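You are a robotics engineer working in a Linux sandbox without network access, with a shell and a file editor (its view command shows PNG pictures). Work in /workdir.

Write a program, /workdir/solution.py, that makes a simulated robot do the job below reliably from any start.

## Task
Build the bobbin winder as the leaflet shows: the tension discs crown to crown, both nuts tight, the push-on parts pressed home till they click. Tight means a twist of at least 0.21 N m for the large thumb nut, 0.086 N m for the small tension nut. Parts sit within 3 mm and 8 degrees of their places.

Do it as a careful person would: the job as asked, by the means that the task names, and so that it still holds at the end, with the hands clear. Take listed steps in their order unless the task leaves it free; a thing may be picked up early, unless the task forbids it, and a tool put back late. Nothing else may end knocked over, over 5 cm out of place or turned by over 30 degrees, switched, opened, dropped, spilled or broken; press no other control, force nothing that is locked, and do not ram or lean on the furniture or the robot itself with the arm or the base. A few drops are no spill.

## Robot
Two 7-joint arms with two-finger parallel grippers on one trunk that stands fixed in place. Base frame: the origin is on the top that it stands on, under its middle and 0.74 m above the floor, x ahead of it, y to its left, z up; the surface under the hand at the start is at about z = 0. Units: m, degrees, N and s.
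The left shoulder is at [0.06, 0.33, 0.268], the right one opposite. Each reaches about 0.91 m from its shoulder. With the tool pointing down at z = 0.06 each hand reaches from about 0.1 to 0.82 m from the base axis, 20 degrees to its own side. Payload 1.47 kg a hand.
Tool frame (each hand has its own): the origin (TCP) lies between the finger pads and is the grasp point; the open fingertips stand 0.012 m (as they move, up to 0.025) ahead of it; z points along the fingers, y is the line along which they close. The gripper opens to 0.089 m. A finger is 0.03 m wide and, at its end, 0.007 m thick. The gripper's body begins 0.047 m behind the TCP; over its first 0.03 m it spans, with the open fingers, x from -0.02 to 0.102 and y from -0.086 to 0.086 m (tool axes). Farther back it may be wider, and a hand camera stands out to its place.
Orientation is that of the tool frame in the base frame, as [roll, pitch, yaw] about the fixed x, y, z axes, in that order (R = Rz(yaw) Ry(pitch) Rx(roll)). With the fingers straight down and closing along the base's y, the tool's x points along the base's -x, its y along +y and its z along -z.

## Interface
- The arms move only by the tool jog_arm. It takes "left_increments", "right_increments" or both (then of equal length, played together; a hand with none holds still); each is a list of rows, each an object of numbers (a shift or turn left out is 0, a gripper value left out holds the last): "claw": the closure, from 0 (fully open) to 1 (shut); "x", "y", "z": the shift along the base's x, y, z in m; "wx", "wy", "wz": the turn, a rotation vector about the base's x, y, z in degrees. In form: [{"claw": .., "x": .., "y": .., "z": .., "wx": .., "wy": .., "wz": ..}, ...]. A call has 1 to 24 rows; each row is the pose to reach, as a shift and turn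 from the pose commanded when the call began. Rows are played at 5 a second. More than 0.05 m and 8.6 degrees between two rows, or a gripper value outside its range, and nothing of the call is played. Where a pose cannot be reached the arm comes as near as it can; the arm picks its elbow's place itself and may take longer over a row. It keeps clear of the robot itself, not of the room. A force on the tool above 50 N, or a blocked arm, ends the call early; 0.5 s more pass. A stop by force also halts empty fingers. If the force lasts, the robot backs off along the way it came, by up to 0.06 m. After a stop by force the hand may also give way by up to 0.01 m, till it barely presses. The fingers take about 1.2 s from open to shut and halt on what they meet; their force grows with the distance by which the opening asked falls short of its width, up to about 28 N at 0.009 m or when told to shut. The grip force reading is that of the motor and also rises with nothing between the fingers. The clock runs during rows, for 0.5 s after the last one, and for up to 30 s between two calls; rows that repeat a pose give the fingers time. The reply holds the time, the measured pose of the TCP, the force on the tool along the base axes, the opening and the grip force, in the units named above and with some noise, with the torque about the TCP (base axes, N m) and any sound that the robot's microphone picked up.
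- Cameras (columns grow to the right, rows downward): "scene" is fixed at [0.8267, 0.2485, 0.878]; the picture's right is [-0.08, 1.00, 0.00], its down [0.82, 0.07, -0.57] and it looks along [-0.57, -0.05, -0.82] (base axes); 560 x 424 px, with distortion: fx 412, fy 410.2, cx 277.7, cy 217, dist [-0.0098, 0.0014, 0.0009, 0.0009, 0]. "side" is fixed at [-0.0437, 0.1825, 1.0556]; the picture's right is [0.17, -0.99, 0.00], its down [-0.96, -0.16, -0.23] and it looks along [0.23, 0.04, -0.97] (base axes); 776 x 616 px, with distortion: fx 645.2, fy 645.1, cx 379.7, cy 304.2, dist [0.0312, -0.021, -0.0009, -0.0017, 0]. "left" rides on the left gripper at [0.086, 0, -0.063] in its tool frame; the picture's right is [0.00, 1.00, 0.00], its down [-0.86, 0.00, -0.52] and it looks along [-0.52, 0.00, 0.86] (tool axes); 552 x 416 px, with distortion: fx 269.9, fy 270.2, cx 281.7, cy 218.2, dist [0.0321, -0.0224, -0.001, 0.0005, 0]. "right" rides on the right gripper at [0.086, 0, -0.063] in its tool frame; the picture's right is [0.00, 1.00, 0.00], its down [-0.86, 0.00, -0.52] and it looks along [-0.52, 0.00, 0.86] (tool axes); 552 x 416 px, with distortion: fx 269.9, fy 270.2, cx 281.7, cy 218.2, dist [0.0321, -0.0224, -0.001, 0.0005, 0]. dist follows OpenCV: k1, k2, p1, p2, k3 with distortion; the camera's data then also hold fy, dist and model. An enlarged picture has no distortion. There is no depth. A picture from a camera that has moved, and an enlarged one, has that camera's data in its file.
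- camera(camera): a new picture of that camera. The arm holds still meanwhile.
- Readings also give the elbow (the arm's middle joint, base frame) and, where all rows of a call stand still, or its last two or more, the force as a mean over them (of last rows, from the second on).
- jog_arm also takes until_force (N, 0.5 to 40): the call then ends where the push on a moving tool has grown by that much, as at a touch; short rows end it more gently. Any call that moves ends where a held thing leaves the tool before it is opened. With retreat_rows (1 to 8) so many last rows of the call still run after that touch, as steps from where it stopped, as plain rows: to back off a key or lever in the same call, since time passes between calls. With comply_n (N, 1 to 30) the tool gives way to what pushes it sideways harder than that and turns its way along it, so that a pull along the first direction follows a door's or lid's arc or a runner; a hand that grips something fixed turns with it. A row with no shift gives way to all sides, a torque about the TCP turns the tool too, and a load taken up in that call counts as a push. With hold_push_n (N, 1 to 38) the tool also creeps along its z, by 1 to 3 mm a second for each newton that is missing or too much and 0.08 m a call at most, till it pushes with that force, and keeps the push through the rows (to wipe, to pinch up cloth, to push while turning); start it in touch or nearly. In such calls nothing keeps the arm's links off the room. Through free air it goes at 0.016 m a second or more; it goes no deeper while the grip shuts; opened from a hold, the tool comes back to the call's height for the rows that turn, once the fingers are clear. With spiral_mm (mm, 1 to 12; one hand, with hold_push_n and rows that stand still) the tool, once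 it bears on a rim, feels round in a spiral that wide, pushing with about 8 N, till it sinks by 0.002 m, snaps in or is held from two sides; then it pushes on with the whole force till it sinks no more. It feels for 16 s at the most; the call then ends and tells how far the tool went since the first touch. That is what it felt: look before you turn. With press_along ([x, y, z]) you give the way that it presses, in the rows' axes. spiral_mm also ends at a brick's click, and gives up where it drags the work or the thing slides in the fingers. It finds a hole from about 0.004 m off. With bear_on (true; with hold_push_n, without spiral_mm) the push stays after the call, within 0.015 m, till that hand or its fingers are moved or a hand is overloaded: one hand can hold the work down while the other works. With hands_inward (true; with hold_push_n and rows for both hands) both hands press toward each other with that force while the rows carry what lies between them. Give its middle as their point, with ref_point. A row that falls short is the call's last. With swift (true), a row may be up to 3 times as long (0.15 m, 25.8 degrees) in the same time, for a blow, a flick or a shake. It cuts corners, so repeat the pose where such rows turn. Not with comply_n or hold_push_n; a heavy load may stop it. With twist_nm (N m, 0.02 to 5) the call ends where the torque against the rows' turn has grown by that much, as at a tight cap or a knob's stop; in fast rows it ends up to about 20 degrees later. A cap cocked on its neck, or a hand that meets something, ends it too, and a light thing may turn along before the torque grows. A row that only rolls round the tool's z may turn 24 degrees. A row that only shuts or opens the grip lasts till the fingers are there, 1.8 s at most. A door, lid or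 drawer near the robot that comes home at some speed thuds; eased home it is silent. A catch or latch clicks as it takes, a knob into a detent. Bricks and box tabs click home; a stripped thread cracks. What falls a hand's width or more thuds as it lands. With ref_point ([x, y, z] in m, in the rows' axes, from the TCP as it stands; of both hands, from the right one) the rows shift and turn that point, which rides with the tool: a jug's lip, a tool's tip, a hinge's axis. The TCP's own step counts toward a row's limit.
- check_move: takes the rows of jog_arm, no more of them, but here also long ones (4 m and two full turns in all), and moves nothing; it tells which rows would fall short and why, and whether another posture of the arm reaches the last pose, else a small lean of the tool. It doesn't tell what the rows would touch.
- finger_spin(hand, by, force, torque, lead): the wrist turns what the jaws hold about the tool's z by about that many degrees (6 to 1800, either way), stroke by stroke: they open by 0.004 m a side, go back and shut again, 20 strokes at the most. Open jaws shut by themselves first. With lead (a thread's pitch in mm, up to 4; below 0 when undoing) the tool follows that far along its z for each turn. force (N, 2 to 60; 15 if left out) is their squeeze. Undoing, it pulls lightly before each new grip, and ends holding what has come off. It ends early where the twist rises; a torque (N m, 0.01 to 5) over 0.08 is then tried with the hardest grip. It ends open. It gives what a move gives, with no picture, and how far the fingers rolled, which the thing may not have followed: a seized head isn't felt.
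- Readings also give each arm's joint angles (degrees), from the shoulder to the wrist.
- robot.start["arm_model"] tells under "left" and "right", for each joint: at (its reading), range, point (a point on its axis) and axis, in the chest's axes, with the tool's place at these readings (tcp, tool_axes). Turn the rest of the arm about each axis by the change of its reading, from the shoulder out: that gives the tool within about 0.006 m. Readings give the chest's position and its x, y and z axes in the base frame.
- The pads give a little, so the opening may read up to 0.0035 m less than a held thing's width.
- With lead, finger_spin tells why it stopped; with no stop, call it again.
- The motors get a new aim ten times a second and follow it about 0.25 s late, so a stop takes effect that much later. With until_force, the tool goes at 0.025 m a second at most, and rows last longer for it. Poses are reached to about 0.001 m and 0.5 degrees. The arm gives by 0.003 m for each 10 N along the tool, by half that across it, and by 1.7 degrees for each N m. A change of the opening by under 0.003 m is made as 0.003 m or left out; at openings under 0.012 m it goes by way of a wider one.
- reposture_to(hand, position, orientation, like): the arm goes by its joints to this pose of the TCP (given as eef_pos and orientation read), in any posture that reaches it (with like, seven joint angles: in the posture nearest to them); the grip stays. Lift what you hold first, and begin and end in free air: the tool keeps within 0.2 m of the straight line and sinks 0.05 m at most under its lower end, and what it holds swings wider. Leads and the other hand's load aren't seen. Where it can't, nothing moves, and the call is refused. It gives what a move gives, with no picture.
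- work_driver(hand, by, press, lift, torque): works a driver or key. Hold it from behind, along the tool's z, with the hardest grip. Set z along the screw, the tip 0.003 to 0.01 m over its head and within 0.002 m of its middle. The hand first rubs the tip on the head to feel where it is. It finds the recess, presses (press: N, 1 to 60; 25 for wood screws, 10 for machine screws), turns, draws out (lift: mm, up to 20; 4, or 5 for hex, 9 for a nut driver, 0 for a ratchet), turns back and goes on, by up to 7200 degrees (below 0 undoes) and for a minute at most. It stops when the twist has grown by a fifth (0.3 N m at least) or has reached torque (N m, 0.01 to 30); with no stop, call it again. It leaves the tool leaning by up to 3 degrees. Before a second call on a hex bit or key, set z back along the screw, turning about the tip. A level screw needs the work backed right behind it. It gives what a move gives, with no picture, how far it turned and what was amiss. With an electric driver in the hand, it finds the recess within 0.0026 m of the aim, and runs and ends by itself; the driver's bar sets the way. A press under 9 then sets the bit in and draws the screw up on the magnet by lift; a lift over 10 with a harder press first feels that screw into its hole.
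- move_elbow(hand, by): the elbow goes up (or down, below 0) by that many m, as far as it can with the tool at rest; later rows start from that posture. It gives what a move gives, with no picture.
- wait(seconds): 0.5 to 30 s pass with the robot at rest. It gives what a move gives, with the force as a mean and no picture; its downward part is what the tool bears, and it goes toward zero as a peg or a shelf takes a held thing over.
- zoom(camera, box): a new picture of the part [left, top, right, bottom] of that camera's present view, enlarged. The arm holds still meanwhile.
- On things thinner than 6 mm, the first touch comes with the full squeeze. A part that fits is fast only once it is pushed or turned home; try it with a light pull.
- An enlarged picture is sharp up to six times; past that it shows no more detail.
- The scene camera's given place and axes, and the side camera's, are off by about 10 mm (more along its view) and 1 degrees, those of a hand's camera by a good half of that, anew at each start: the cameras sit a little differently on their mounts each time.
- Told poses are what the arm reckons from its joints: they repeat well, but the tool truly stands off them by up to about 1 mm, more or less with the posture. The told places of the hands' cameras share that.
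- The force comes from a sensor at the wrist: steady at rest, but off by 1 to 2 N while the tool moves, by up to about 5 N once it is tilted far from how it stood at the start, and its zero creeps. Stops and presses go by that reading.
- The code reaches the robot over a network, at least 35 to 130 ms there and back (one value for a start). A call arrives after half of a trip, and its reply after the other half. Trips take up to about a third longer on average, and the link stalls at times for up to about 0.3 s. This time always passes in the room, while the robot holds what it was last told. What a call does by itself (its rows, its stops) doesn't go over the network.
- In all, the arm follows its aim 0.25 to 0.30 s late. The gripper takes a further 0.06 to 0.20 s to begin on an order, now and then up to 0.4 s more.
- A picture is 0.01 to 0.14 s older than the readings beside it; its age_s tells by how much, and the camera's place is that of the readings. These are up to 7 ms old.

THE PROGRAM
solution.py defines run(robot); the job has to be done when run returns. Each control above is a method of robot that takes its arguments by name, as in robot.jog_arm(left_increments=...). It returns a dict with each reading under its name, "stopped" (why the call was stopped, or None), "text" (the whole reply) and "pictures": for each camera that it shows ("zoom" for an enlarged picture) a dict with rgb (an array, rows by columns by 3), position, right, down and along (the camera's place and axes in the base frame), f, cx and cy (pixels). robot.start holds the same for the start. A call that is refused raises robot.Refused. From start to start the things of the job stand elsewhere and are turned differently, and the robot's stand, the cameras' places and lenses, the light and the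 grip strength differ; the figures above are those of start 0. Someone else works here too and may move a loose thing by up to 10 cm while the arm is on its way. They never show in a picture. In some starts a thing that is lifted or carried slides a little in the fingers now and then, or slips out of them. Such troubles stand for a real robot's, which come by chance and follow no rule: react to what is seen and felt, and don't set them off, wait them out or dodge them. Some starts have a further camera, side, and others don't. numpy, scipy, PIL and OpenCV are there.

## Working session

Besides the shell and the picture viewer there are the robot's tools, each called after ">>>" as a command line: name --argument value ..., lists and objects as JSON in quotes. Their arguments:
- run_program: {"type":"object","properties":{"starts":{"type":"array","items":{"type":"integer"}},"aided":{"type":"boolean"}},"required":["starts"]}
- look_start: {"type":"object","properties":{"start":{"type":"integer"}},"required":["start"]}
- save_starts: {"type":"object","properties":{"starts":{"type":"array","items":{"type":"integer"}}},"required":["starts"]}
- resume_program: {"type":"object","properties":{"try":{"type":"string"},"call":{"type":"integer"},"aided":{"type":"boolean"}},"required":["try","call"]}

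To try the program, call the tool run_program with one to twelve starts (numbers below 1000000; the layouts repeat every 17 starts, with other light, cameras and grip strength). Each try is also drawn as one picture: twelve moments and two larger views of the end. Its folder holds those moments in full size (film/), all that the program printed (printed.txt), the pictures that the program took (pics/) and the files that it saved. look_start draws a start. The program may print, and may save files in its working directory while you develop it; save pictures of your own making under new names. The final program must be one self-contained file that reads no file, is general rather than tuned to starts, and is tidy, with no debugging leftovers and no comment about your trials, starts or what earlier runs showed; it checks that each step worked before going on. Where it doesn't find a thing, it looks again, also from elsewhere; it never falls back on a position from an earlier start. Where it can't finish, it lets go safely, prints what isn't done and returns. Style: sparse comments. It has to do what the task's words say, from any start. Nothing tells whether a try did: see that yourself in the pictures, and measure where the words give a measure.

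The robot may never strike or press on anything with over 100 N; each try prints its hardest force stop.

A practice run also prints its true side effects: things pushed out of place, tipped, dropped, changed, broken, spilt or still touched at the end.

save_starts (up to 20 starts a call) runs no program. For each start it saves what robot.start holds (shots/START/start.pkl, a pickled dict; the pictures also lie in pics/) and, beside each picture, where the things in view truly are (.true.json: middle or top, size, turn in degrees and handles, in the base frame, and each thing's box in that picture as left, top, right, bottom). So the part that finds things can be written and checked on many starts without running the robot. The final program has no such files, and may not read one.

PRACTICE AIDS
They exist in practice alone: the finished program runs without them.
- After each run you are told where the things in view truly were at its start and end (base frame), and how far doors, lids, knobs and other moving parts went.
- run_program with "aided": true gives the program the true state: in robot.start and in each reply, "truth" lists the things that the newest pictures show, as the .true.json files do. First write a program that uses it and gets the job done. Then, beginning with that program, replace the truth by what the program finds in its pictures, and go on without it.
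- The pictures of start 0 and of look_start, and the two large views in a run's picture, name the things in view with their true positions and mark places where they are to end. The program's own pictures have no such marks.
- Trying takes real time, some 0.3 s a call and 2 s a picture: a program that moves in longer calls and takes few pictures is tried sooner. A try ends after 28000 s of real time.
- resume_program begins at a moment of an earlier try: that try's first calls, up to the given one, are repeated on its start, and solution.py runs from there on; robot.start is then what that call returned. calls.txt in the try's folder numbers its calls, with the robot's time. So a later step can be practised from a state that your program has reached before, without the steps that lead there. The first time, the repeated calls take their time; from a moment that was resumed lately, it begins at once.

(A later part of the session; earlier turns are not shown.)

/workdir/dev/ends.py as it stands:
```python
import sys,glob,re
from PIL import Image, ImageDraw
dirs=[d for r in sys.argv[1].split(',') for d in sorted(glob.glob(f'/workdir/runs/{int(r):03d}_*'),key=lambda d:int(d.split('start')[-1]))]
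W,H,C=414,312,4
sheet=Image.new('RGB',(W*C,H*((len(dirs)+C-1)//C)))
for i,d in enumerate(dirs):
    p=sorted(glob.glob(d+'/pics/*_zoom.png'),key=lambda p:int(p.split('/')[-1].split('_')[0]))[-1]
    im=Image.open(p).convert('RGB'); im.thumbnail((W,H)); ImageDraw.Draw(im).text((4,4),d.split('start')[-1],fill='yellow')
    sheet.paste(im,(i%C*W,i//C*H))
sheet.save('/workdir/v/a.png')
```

```bash
cd /workdir; wc -l src/*
```

```text
    90 src/00_head.py
   344 src/10_vision.py
   470 src/20_arm.py
   131 src/30_kit.py
   194 src/40_find.py
   325 src/45_parts.py
   351 src/50_pick.py
   402 src/60_job.py
  2307 total
```

>>> run_program --starts '[137,149,174,191]'

```text
start 137: the program ran to its end; ended at 1368 s after 876 calls; force stops 0; side effects: none; picture: runs/065_start137/film.png
truly, at the start (base frame, m): axle bush middle [0.351, 0.41, 0.012], turned 74.0 degrees; drive wheel middle [0.566, 0.261, 0.013], turned -118.0 degrees; flat washer middle [0.17, 0.057, 0.021], turned -135.0 degrees; bobbin spindle middle [0.567, 0.488, 0.018], turned -50.0 degrees; steel bobbin middle [0.394, 0.006, 0.006], turned 11.0 degrees; tension disc middle [0.131, 0.018, 0.022], turned -135.0 degrees; tension disc middle [0.092, -0.021, 0.022], turned -135.0 degrees; tension spring middle [0.154, -0.026, 0.019], turned -145.0 degrees; felt pad middle [0.209, 0.018, 0.022], turned -135.0 degrees; mint thread spool middle [0.492, 0.124, 0.028], turned -96.0 degrees; large thumb nut middle [0.335, 0.293, 0.008], turned -168.0 degrees; crank knob middle [0.324, 0.49, 0.01], turned 124.0 degrees; rubber tyre middle [0.131, -0.06, 0.024], turned -135.0 degrees; small tension nut middle [0.352, 0.348, 0.006], turned -11.0 degrees; guide post middle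 [-0.02, 0.137, 0.007], turned -162.0 degrees; spool pin middle [0.247, -0.021, 0.047], turned -135.0 degrees
truly, at the end (base frame, m): axle bush middle [0.378, 0.215, 0.03], turned 8.0 degrees; drive wheel middle [0.378, 0.215, 0.032], turned -136.0 degrees; flat washer middle [0.378, 0.216, 0.043], turned -104.0 degrees; bobbin spindle middle [0.329, 0.167, 0.034], turned -146.0 degrees; steel bobbin middle [0.33, 0.167, 0.044], turned 52.0 degrees; tension disc middle [0.27, 0.152, 0.026], turned -110.0 degrees; tension disc middle [0.269, 0.152, 0.03], turned -138.0 degrees; tension spring middle [0.268, 0.152, 0.039], turned -142.0 degrees; felt pad middle [0.263, 0.084, 0.023], turned -118.0 degrees; mint thread spool middle [0.262, 0.084, 0.052], turned -108.0 degrees; large thumb nut middle [0.378, 0.216, 0.052], turned -178.0 degrees; crank knob middle [0.348, 0.185, 0.044], turned -123.0 degrees; rubber tyre middle [0.329, 0.167, 0.022], turned -122.0 degrees; small tension nut middle [0.269, 0.152, 0.052], turned -148.0 degrees; guide post middle [0.317, 0.105, 0.025], turned -12.0 degrees; spool pin middle [0.263, 0.084, 0.048], turned -133.0 degrees
Mishap: the fingers missed the spring.
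The bobbin winder is built: tyre clicked, large nut tight at 0.34 N m, knob clicked, small nut tight at 0.14 N m, guide post clicked, spool pin clicked, stopper clicked

start 149: the program ran to its end; ended at 1337 s after 864 calls; force stops 0; side effects: none; picture: runs/065_start149/film.png
truly, at the start (base frame, m): axle bush middle [0.358, 0.186, 0.012], turned -108.0 degrees; drive wheel middle [0.304, 0.4, 0.013], turned 160.0 degrees; flat washer middle [0.18, 0.01, 0.021], turned -90.0 degrees; bobbin spindle middle [0.339, 0.242, 0.018], turned 180.0 degrees; steel bobbin middle [0.303, 0.541, 0.006], turned 52.0 degrees; tension disc middle [0.18, -0.045, 0.022], turned -90.0 degrees; tension disc middle [0.18, -0.1, 0.022], turned -90.0 degrees; tension spring middle [0.275, -0.063, 0.019], turned -84.0 degrees; felt pad middle [0.235, 0.01, 0.022], turned -90.0 degrees; mint thread spool middle [0.324, 0.072, 0.028], turned -125.0 degrees; large thumb nut middle [0.108, 0.103, 0.008], turned -20.0 degrees; rubber tyre middle [0.235, -0.1, 0.024], turned -90.0 degrees; small tension nut middle [0.111, 0.186, 0.006], turned 59.0 degrees; guide post middle [0.38, 0.121, 0.007], turned -14.0 degrees; spool pin middle [0.29, 0.01, 0.047], turned -90.0 degrees; spool stopper middle [0.29, -0.1, 0.027], turned -90.0 degrees
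truly, at the end (base frame, m): axle bush middle [0.215, 0.27, 0.03], turned -102.0 degrees; drive wheel middle [0.215, 0.27, 0.032], turned -91.0 degrees; flat washer middle [0.215, 0.271, 0.043], turned -82.0 degrees; bobbin spindle middle [0.215, 0.201, 0.034], turned 166.0 degrees; steel bobbin middle [0.215, 0.201, 0.044], turned -51.0 degrees; tension disc middle [0.183, 0.148, 0.026], turned -58.0 degrees; tension disc middle [0.183, 0.148, 0.03], turned -86.0 degrees; tension spring middle [0.183, 0.148, 0.039], turned -68.0 degrees; felt pad middle [0.227, 0.095, 0.022], turned -79.0 degrees; mint thread spool middle [0.226, 0.094, 0.052], turned -105.0 degrees; large thumb nut middle [0.215, 0.27, 0.052], turned -59.0 degrees; crank knob middle [0.214, 0.227, 0.044], turned -90.0 degrees; rubber tyre middle [0.215, 0.201, 0.022], turned -109.0 degrees; small tension nut middle [0.183, 0.148, 0.052], turned -85.0 degrees; guide post middle [0.25, 0.148, 0.025], turned -153.0 degrees; spool pin middle [0.227, 0.095, 0.047], turned -77.0 degrees
The bobbin winder is built: tyre clicked, large nut tight at 0.32 N m, knob clicked, small nut tight at 0.13 N m, guide post clicked, spool pin clicked, stopper clicked

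start 174: the program ran to its end; ended at 1802 s after 1344 calls; force stops 0; side effects: none; picture: runs/065_start174/film.png
truly, at the start (base frame, m): axle bush middle [0.188, 0.417, 0.012], turned -44.0 degrees; drive wheel middle [0.237, 0.133, 0.013], turned 10.0 degrees; flat washer middle [0.08, -0.04, 0.021], turned -90.0 degrees; bobbin spindle middle [0.006, 0.115, 0.018], turned -132.0 degrees; steel bobbin middle [0.239, 0.412, 0.006], turned -69.0 degrees; tension disc middle [0.08, -0.095, 0.022], turned -90.0 degrees; tension disc middle [0.08, -0.15, 0.022], turned -90.0 degrees; tension spring middle [0.161, -0.103, 0.019], turned -89.0 degrees; felt pad middle [0.135, -0.04, 0.022], turned -90.0 degrees; mint thread spool middle [0.29, -0.027, 0.028], turned -35.0 degrees; large thumb nut middle [-0.029, 0.277, 0.008], turned 19.0 degrees; crank knob middle [0.074, 0.455, 0.01], turned -31.0 degrees; rubber tyre middle [0.135, -0.15, 0.024], turned -90.0 degrees; small tension nut middle [0.261, 0.302, 0.006], turned -55.0 degrees; guide post middle [-0.048, -0.14, 0.007], turned 50.0 degrees; spool pin middle [0.19, -0.04, 0.047], turned -90.0 degrees
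truly, at the end (base frame, m): axle bush middle [0.115, 0.22, 0.03], turned 68.0 degrees; drive wheel middle [0.115, 0.22, 0.031], turned -90.0 degrees; flat washer middle [0.115, 0.219, 0.043], turned -105.0 degrees; bobbin spindle middle [0.115, 0.151, 0.034], turned 180.0 degrees; steel bobbin middle [0.115, 0.151, 0.044], turned -156.0 degrees; tension disc middle [0.083, 0.098, 0.026], turned -139.0 degrees; tension disc middle [0.083, 0.098, 0.03], turned -123.0 degrees; tension spring middle [0.083, 0.099, 0.039], turned -127.0 degrees; felt pad middle [0.127, 0.046, 0.022], turned -76.0 degrees; mint thread spool middle [0.127, 0.045, 0.052], turned -22.0 degrees; large thumb nut middle [0.115, 0.22, 0.052], turned 75.0 degrees; crank knob middle [0.115, 0.178, 0.044], turned -91.0 degrees; rubber tyre middle [0.115, 0.151, 0.022], turned -62.0 degrees; small tension nut middle [0.083, 0.098, 0.052], turned 15.0 degrees; guide post middle [0.15, 0.098, 0.025], turned 26.0 degrees; spool pin middle [0.127, 0.045, 0.047], turned -85.0 degrees
On its bush the wheel cannot pass the arm's foot, so the bush comes off and goes in after it.
The bobbin winder is built: tyre clicked, large nut tight at 0.31 N m, knob clicked, small nut tight at 0.13 N m, guide post clicked, spool pin clicked, stopper clicked

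start 191: the program ran to its end; ended at 2681 s after 1816 calls; force stops 0; side effects: none; picture: runs/065_start191/film.png
truly, at the start (base frame, m): axle bush middle [0.188, 0.417, 0.012], turned -44.0 degrees; drive wheel middle [0.237, 0.133, 0.013], turned 10.0 degrees; flat washer middle [0.08, -0.04, 0.021], turned -90.0 degrees; bobbin spindle middle [0.006, 0.115, 0.018], turned -132.0 degrees; steel bobbin middle [0.239, 0.412, 0.006], turned -69.0 degrees; tension disc middle [0.08, -0.095, 0.022], turned -90.0 degrees; tension disc middle [0.08, -0.15, 0.022], turned -90.0 degrees; tension spring middle [0.161, -0.103, 0.019], turned -89.0 degrees; felt pad middle [0.135, -0.04, 0.022], turned -90.0 degrees; mint thread spool middle [0.29, -0.027, 0.028], turned -35.0 degrees; large thumb nut middle [-0.029, 0.277, 0.008], turned 19.0 degrees; crank knob middle [0.074, 0.455, 0.01], turned -31.0 degrees; rubber tyre middle [0.135, -0.15, 0.024], turned -90.0 degrees; small tension nut middle [0.261, 0.302, 0.006], turned -55.0 degrees; guide post middle [-0.048, -0.14, 0.007], turned 50.0 degrees; spool pin middle [0.19, -0.04, 0.047], turned -90.0 degrees
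truly, at the end (base frame, m): axle bush middle [0.115, 0.22, 0.03], turned -180.0 degrees; drive wheel middle [0.115, 0.22, 0.031], turned -91.0 degrees; flat washer middle [0.115, 0.219, 0.043], turned 126.0 degrees; bobbin spindle middle [0.115, 0.15, 0.034], turned -114.0 degrees; steel bobbin middle [0.115, 0.15, 0.044], turned 172.0 degrees; tension disc middle [0.083, 0.098, 0.026], turned -120.0 degrees; tension disc middle [0.083, 0.098, 0.03], turned -128.0 degrees; tension spring middle [0.082, 0.098, 0.039], turned -64.0 degrees; felt pad middle [0.127, 0.045, 0.022], turned -81.0 degrees; mint thread spool middle [0.128, 0.045, 0.052], turned -34.0 degrees; large thumb nut middle [0.115, 0.22, 0.052], turned -174.0 degrees; crank knob middle [0.115, 0.177, 0.044], turned -75.0 degrees; rubber tyre middle [0.115, 0.15, 0.022], turned -31.0 degrees; small tension nut middle [0.083, 0.098, 0.052], turned -62.0 degrees; guide post middle [0.15, 0.098, 0.025], turned 91.0 degrees; spool pin middle [0.127, 0.045, 0.047], turned -80.0 degrees
Mishap: the fingers missed the bush.
On its bush the wheel cannot pass the arm's foot, so the bush comes off and goes in after it.
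Mishap: the wheel cannot be put on as it was held.
Mishap: the wheel cannot be put on as it was held.
Mishap: the large nut slipped out of the fingers.
Mishap: the large nut slipped out of the fingers.
Mishap: the arm met something.
Mishap: the large nut slipped out of the fingers.
Mishap: the large nut slipped out of the fingers.
The bobbin winder is built: tyre clicked, large nut tight at 0.29 N m, knob clicked, small nut tight at 0.13 N m, guide post clicked, spool pin clicked, stopper clicked
```

```bash
cd /workdir; python3 dev/ends.py 65; cat src/60_job.py
```

```text
# ---------------------------------------------------------------- building

def common_shift(view, bodies, hiding):
    """How far from their reckoned places the picture shows these bodies, all together."""
    return fit(lambda x: [(view, solid, moved(pose, x)) for solid, pose in bodies], np.zeros(3), [1, 1, 0.4],
               [2, 1.2, 0.7, 0.5], hiding)


class Job(Picker):
    """Puts the parts on, one after the other."""

    def __init__(self, robot):
        super().__init__(robot)
        self.fast, self.pressed, self.misses, self.turns = {}, {}, 0, 0

    def host_of(self, name):
        """The body that a part goes onto, with its pose on the plate."""
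        host = PARTS[name].host
        if host == 'crank pin':
            return CRANK_PIN, crank_of(self.built['wheel'])
        if host in FIXTURES:
            return FIXTURES[host], on_plate(np.eye(4), host)
        return PARTS[host].solid, self.built[host]

    def home(self, name):
        """A part's place on the plate."""
        return self.host_of(name)[1] @ frame(PARTS[name].seat * Z)

    def assembly(self, hand):
        parts = [body for name, pose in self.built.items() for body in bodies_of(name, hand.plate @ pose)]
        return plate_bodies(hand.plate) + parts

    def detour(self, name):
        """How far aside a part has to come down: an arm's foot may overhang the place of the wheel's rim."""
        axle = place_of(on_plate(self.plate, 'axle'))
        away = min(((axle - hand.foot - place_of(BULGE.pose)) * [1, 1, 0] for hand in self.hands), key=norm)
        overlap = BULGE.rounding + WHEEL.radius - norm(away)
        return unit(away) * min(overlap + 1, 3.7) * (name == 'wheel' and overlap > 0)

    def goal_of(self, name):
        part, home = PARTS[name], moved(self.plate @ self.home(name), self.detour(name))
        rise = max(part.way + 28 + 35 * self.detour(name).any(), CARRY_HEIGHT - home[2, 3])
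        lifts = (0,) if name in NUTS else np.arange(0, min(part.way - 4, 37), 2)
        return Goal(home[None] if name == 'wheel' else spun(home), rise, lifts, () if name in NUTS else LEANS)

    def measure_home(self, hand, name):
        """Sees where the part in the hand has to go: by its host, or else by all that stands round it."""
        part, home, (solid, host) = PARTS[name], hand.plate @ self.home(name), self.host_of(name)
        host, tip = hand.plate @ host, apply(home, (part.way - 6 * (solid is not HOLE)) * Z)
        view = self.zoom(hand, tip, 34)
        held = bodies_of(name, view.tool @ hand.grip)
        others = [body for body in self.assembly(hand) if not np.allclose(body[1], host)] + held
        may_lean = part.host == 'spool pin'
        solid, reach = (PIN_TIP, 9 if name == 'felt' else 6) if may_lean else (solid, 3)

        def host_at(x):
            if may_lean:
                return shifted(host, np.r_[0, 0, 0, np.degrees([-x[1], x[0], 0]) / solid.height])
            return moved(host, (*x, 0))

        def merit(x, slack=0.25):
            return view.support(solid, host_at(x), others, slack)[0] - 0.09 * norm(x) / reach

        starts = sorted(np.mgrid[-reach:reach + 1.0, -reach:reach + 1.0].reshape(2, -1).T, key=lambda x: -merit(x, 0.7))
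        x = max((fit(lambda x: [(view, solid, host_at(x))], start, [1.5, 1.5], [1.2, 0.7, 0.4, 0.3], others)
                 for start in (*starts[:5], np.zeros(2))), key=merit)
        share, length = view.support(solid, host_at(x), others)
        #L log('HOME', name, x, '%.2f %.0f' % (share, length))
        if share > 0.45 and length > 12:
            sight = unit(tip - view.eye)
            if abs(sight[2]) < 0.4:  # a level view tells nothing about the distance
                x = x - unit(sight[:2]) * (unit(sight[:2]) @ x)
            if may_lean:
                self.built[part.host] = inverse(hand.plate) @ host_at(x)
            return host_at(x) @ inverse(host) @ home
        return moved(home, common_shift(self.zoom(hand, tip, 140), self.assembly(hand), held))

    def tool_for(self, hand, pose):
        """The tool's pose that brings the held part to a pose with the least turn."""
        now = hand.aim @ hand.grip
        if hand.held != 'wheel':
            pose = frame(place_of(pose), np.degrees(np.cross(axis_of(now), axis_of(pose)))) @ moved(now, -place_of(now))
        return pose @ inverse(hand.grip)

    def carry(self, hand, name):
        """Brings the held part over its host; returns how far above its seat the fingers have to let it go."""
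        for _ in range(3):
            option = self.reach(self.place_options(hand, name, hand.grip, hand.held_width, self.goal_of(name)))
            if option is None:
                break
            if not self.measure_grip(hand):
                return option.tag[1]
        self.set_down(hand)
        raise Trouble(f'the {name} cannot be put on as it was held')

    def put_on(self, hand, name):
        lift, way, snaps = self.carry(hand, name), PARTS[name].way, self.snaps
        aside = apply(frame(turn=137 * self.misses * Z), 1.1 * bool(self.misses) * X)
        home = moved(self.measure_home(hand, name), aside)
        target, detour = self.tool_for(hand, home), self.detour(name)

        def limit(height):
            if name in (*NUTS, 'knob'):
                return 7
            if height > way - 1.2:
                return 9
            return 38 if name in PUSH_ON else 5 if height < 1.5 else 36 if name in SNUG else 12

        floor = way - 4 if name in NUTS else lift if lift else -14 if name == 'spool pin' else -2.5
        if detour.any():
            self.jog(hand, moved(target, detour + 44 * Z), step=15)
            self.ease(hand, moved(target, detour), moved(home, detour), 8, lambda height: 5, 0, 32)
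        elif self.jog(hand, moved(target, (way + 6) * axis_of(home)), step=5, until_force=6):
            self.jog(hand, raised(hand.aim, 4))
        height = self.ease(hand, target, home, floor, limit, 3, way - 3)
        #L log('EASED', name, 'h %.2f' % height, 'way', way, 'lift', lift, 'snaps', self.snaps - snaps)
        if height > way - (0.7 if name in NUTS else 3) and self.snaps == snaps:
            self.misses += 1
            if self.misses % 3 == 0:
                self.withdraw(hand)
                self.set_down(hand)
            raise Trouble(f'the {name} would not go on')
        self.built[name] = self.home(name)
        self.pressed.pop(name, None)
        if name in NUTS:
            self.screw_down(hand, name)
        elif self.snaps > snaps:
            self.fast[name] = 'clicked'
        if name == 'stopper' and tilt_of(home) > 1.5:  # the spool pin has play in its hole, so it is set upright
            upright = hand.plate @ self.home('spool pin') @ frame((PARTS[name].seat + height) * Z)
            self.jog(hand, self.tool_for(hand, upright), step=1, dwell=1, until_force=10)
        self.let_go(hand, hand.width)
        self.sort_out()

    def screw_down(self, hand, name):
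        """Spins a nut down its thread, then turns it on with the hardest grip while feeling the twist."""
        pitch, least = NUTS[name]
        hand.empty()
        for _ in range(5):
            reply = self.call('finger_spin', hand=hand.side, by=1800, force=15, torque=1.3 * least, lead=pitch)
            hand.aim = hand.pose
            if reply['stopped'] or hand.pose[2, 3] < self.tool_height(hand, name, 0) - 3:
                break
        if 'no room' in (reply['stopped'] or ''):
            self.spin_in_short_strokes(hand, name)
        elif not self.can_jog(hand, hand.aim @ frame(turn=45 * Z)):
            self.jog(hand, self.roll_limit(hand, -1))
        self.call('wait', seconds=1)
        rest, twists = hand.torque[2], [0]
        self.jog(hand, hand.aim, 0, dwell=2)
        while len(twists) < 20 and max(twists) < 1.45 * least:
            self.jog(hand, hand.aim @ frame(turn=2.2 * Z), dwell=2)
            twists.append(hand.torque[2] - rest)
        #L log('TWISTS', name, np.array(twists), 'over seat %.1f' % (hand.pose[2, 3] - self.tool_height(hand, name, 0)))
        if max(twists) > 1.2 * least:
            self.fast[name] = f'tight at {max(twists):.2f} N m'

    def roll_limit(self, hand, sense):
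        """How far one way, up to 45 degrees, the hand can roll about its own axis."""
        turns = (turn for turn in range(48, 3, -3) if self.can_jog(hand, hand.aim @ frame(turn=sense * turn * Z)))
        return hand.aim @ frame(turn=sense * (next(turns, 3) - 3) * Z)

    def spin_in_short_strokes(self, hand, name):
        """Turns a nut down where the wrist has little room to roll."""
        (pitch, least), width = NUTS[name], PARTS[name].holds[0].width + 6
        self.set_jaws(hand, width)
        self.jog(hand, raised(hand.aim, self.tool_height(hand, name, 1) - hand.aim[2, 3]), step=4, until_force=4)
        start, end = self.roll_limit(hand, -1), self.roll_limit(hand, 1)
        stroke = norm(turn_between(start, end))
        self.jog(hand, start)
        for _ in range(int(360 * PARTS[name].way / pitch / stroke) if stroke > 12 else 0):
            self.set_jaws(hand, 0)
            tight = self.jog(hand, end, twist_nm=least)
            self.set_jaws(hand, width)
            self.jog(hand, start)
            if tight:
                break

    def tool_height(self, hand, name, gap):
        """The height of a hand that holds a part from above, this far over its seat."""
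        hold = PARTS[name].holds[0]
        return (hand.plate @ self.home(name))[2, 3] + gap + hold.height - hold.depth + tip_reach(hold.width)

    def stand_over(self, name, tips, width, rise, yaws=YAWS):
        """Brings a hand over a part on its host; returns it and the pose with its tips that far above the seat."""
        options = []
        for hand in self.ready_hands():
            at = apply(hand.plate @ self.home(name), tips * Z) + tip_reach(width) * Z
            options += self.options(hand, [moved(downward(yaw), at) for yaw in yaws], width, rise,
                                    hand is not self.busy, near=(name, PARTS[name].host), held=('unseen',))
        option = self.reach(options)
        if option is None:
            raise Trouble(f'no hand gets over the {name}')
        return option.hand, option.pose

    def press(self, name, gap):
        """Presses a part home from above with the fingertips."""
        solid, snaps = PARTS[name].solid, self.snaps
        width = solid.bore + min(solid.bore + 2, solid.radius - 2) if solid.bore else 0

        def limit(height):
            return 40 if name in PUSH_ON else 36 if height > 1.5 else 8

        self.pressed[name] = np.inf
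        hand, target = self.stand_over(name, solid.height, width, gap + 45)
        self.jog(hand, raised(target, gap + 7))
        tips = frame(apply(target, tip_reach(hand.width) * Z))
        self.pressed[name] = self.ease(hand, target, tips, -6, limit, 0, gap + 2)
        #L log('PRESSED', name, 'h %.2f' % (hand.pose - target)[2, 3], 'snaps', self.snaps - snaps)
        if self.snaps > snaps:
            self.fast[name] = 'clicked'
        self.withdraw(hand)
        self.set_jaws(hand, 2 * solid.radius + 10)

    def screw_again(self, name, gap):
        hold = PARTS[name].holds[0]
        hand, target = self.stand_over(name, gap + hold.height - hold.depth, hold.width + 8, 45)
        if self.jog(hand, target, step=4, until_force=4):
            raise Trouble(f'the fingers do not get round the {name}')
        self.screw_down(hand, name)
        self.let_go(hand, hand.width)

    def seen_on_host(self, hand, view, name):
        """The height above its seat that suits a picture of the part best, and how well."""
        part, home = PARTS[name], hand.plate @ self.home(name)
        others = [(solid, pose) for solid, pose in self.assembly(hand) if solid is not part.solid]
        shift = common_shift(view, others, [(part.solid, home)])
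        home, others = moved(home, shift), [(solid, moved(pose, shift)) for solid, pose in others]

        def share(x, slack=0.6):
            return view.support(part.solid, shifted(home, np.array(x, float)), others, slack)[0]

        def fitted(starts):
            x = fit(lambda x: [(view, part.solid, shifted(home, x))], max(starts, key=share), [0.4, 0.4, 1, 3, 3, 1],
                    [1.2, 0.7, 0.4], others)
            return x, share(x, 0.25)

        tilts = np.arange(-6, 6.1, 1.2) if name == 'spool pin' else [0]
        x, score = fitted([(0, 0, z, a, b, 0) for z in (0, 1) for a in tilts for b in tilts])
        if score < 0.6:
            tilts = (-12, 0, 12) if part.solid.height < part.solid.radius else [0]
            higher = fitted([(*z * axis_of(home), a, b, 0) for z in np.arange(1, part.way + 2)
                             for a in tilts for b in tilts])
            x, score = higher if higher[1] > score + 0.12 else (x, score)
        #L log('CHECK', name, x, '%.2f' % score)
        return x[2], score

    def check_seat(self, name):
        """Sees how far a part stands above its seat, from other sides if need be."""
        part, hand, crowding = PARTS[name], self.busy, 0
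        span, way = 22 + 1.1 * size_of(name), part.way
        middle = middle_of(name, self.plate @ self.home(name))
        near = norm((place_of(hand.pose) - middle)[:2]) < 40 and hand.pose[2, 3] < middle[2] + 150
        for count in range(0 if near else 1, 4):
            if count == 0:
                view = self.zoom(hand, middle, span)
            else:
                hand, view = self.look(self.ready_hands(), middle + way / 2 * Z, 150 + way, span + way,
                                       yaw_costs=crowding, skip=(name, part.host))
                if view is None:
                    break
            crowding = crowding + 5 * np.cos(np.radians(YAWS - heading(view.eye - middle)) / 2) ** 4
            gap, score = self.seen_on_host(hand, view, name)
            if score > 0.5:
                return gap
        del self.built[name]
        self.fast.pop(name, None)
        self.last_seen[name] = middle
        self.sort_out()
        raise Trouble(f'the {name} is not in its place')

    def secure(self, name):
        """Tells by click, sight or touch whether a part is home and fast, and works at it if it is not."""
        gap = 0 if self.fast.get(name) == 'clicked' else min(self.check_seat(name), self.pressed.get(name, np.inf))
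        drags = name in ('bush', 'wheel') and 'bush' in self.built  # the nut would drag a proud one round
        allowed = 1.1 if drags and name not in self.pressed else 2.4
        proud = gap > allowed and name != 'felt'  # the spool takes the felt down with it
        if proud or name in (*PUSH_ON, *NUTS) and name not in self.fast:
            (self.screw_again if name in NUTS else self.press)(name, gap)
        elif name == 'knob' and self.turns < 9 and abs(heading(self.built['wheel'][:, 0])) > 2.5 + self.turns / 2:
            self.turn_wheel()
        else:
            return True
        return False

    def find_crank(self):
        """Sees how the wheel stands, by its crank pin or by the knob on that."""
        centre = apply(self.plate @ self.built['wheel'], 20 * Z)
        toward = heading(self.plate[:3, :3] @ self.built['wheel'][:3, 0])
        hand, view = self.look(self.ready_hands(), centre, 200, 140, skip=('axle', *self.built),
                               yaw_costs=self.random.uniform(0, 1.5, len(YAWS)) - np.cos(np.radians(YAWS - toward)))
        if view is None:
            raise Trouble('the wheel cannot be seen')
        wheel = hand.plate @ self.built['wheel']
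        others = [body for body in self.assembly(hand) if body[0] not in (WHEEL, CRANK_PIN, KNOB)]
        wheel = shifted(wheel, fit(lambda x: [(view, WHEEL, shifted(wheel, x))], np.zeros(6), [1, 1, 0.5, 2, 2, 0.1],
                                   [2.5, 1.5, 0.7, 0.4], others))
        bare, capped = find_on_crank(view, wheel, CRANK_PIN), find_on_crank(view, wheel, KNOB, (0, 3, 6, 9, 12))
        score, wheel = max(bare, capped, key=lambda found: found[0])
        #L log('WHEEL', place_of(inverse(hand.plate) @ wheel), 'tilt %.1f bare %.2f capped %.2f angle %.1f' % (tilt_of(wheel), bare[0], capped[0], heading((inverse(hand.plate) @ wheel)[:, 0])))
        if score > 10:
            self.built['wheel'] = inverse(moved(hand.plate, common_shift(view, others, [(WHEEL, wheel)]))) @ wheel
            if capped[0] > bare[0]:
                self.built['knob'] = self.home('knob')
                self.forget(middle_of('knob', self.pose_of('knob')), 14)
        self.sort_out()

    def turn_wheel(self):
        """Leads the knob between the open jaws toward the spindle, where the leaflet shows it."""
        self.turns += 1
        angle, slack = heading(self.built['wheel'][:, 0]), 3
        yaws = heading(self.plate[:, 0]) + angle + np.array([0, 180])
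        hand, target = self.stand_over('knob', 25, 2 * (KNOB.radius + slack), 35, yaws)
        axle = place_of(hand.plate @ self.built['wheel'])
        turn = -np.clip(angle, -40, 40) - np.sign(angle) * np.degrees((slack + 2.3) / CRANK_RADIUS)
        if not self.jog(hand, target, step=4, until_force=4):
            self.jog(hand, frame(axle, turn * Z) @ frame(-axle) @ target, step=3, dwell=1, until_force=25)
        self.let_go(hand, hand.width)

    def take_off(self, name):
        """Lifts a part off its host again and puts it on the bench."""
        hold = PARTS[name].holds[0]
        if name in self.built:
            hand, target = self.stand_over(name, hold.height - hold.depth, hold.width + 11, PARTS[name].way + 28)
            try:
                self.grasp(hand, name, hand.plate @ self.built.pop(name), hold, target)
            except Trouble:
                self.back_off(name)
                self.built[name] = self.home(name)
                self.check_seat(name)
                raise
        if self.busy.held:
            self.set_down(self.busy)

    def back_off(self, name):
        """Clears the hand after a mishap; a part that was lost over its host may have fallen onto it."""
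        hand = self.busy
        if hand.held:
            return self.withdraw(hand)
        self.let_go(hand, max(hand.width, PARTS[name].holds[-1].width + 3))

    def build(self, name):
        """Keeps at a part till it is known to be home."""
        self.misses, self.things['met'], trouble = 0, [], f'the {name} does not come home'
        for _ in range(16):
            try:
                if name == 'knob' and not self.busy.held:
                    self.find_crank()
                if name in self.built:
                    if self.secure(name):
                        return
                    continue
                if not self.busy.held:
                    self.fetch(name, self.goal_of(name))
                try:
                    self.put_on(self.busy, name)
                except Trouble:
                    astray = self.last_seen[name] - place_of(self.plate @ self.home(name))
                    if not self.busy.held and norm(astray[:2]) < 25:
                        self.built[name] = self.home(name)
                    raise
            except Trouble as mishap:
                trouble = str(mishap)
                print(f'Mishap: {trouble}.')
                #L log('MISHAP', TR['t'], trouble)
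                self.back_off(name)
        raise Impasse(trouble)

    def leave(self):
        """Puts down whatever is still held and takes the hands up."""
        for hand in self.hands:
            if hand.held:
                self.withdraw(hand)
                self.set_down(hand)
        if self.built:
            self.look([self.busy], apply(self.plate, 30 * Z), 340, 260, skip=PARTS)


def run(robot):
    job, todo = Job(robot), list(PARTS)
    #L TR['job'] = job
    try:
        job.survey()
        #L log('LOOSE', {n: round(g.score) for n, g in job.loose.items()})
        while todo:
            #L TR['tag'] = todo[0]; log('=====', todo[0], TR['t'], time.process_time())
            if job.detour(todo[0]).any():
                print("On its bush the wheel cannot pass the arm's foot, so the bush comes off and goes in after it.")
                todo.insert(1, 'bush')
                retried(job.take_off, 'bush')
            job.build(todo[0])
            del todo[0]
        print('The bobbin winder is built:', ', '.join(f'{name} {how}' for name, how in job.fast.items()))
    except Exception as reason:
        #L log('PRINT TRACE', __import__('traceback').format_exc())
        print(f'Stopped: {reason}. Not done:', ', '.join(todo))
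    try:
        job.leave()
    except (Trouble, Impasse) as reason:
        print(f'The hands could not be cleared: {reason}.')
```

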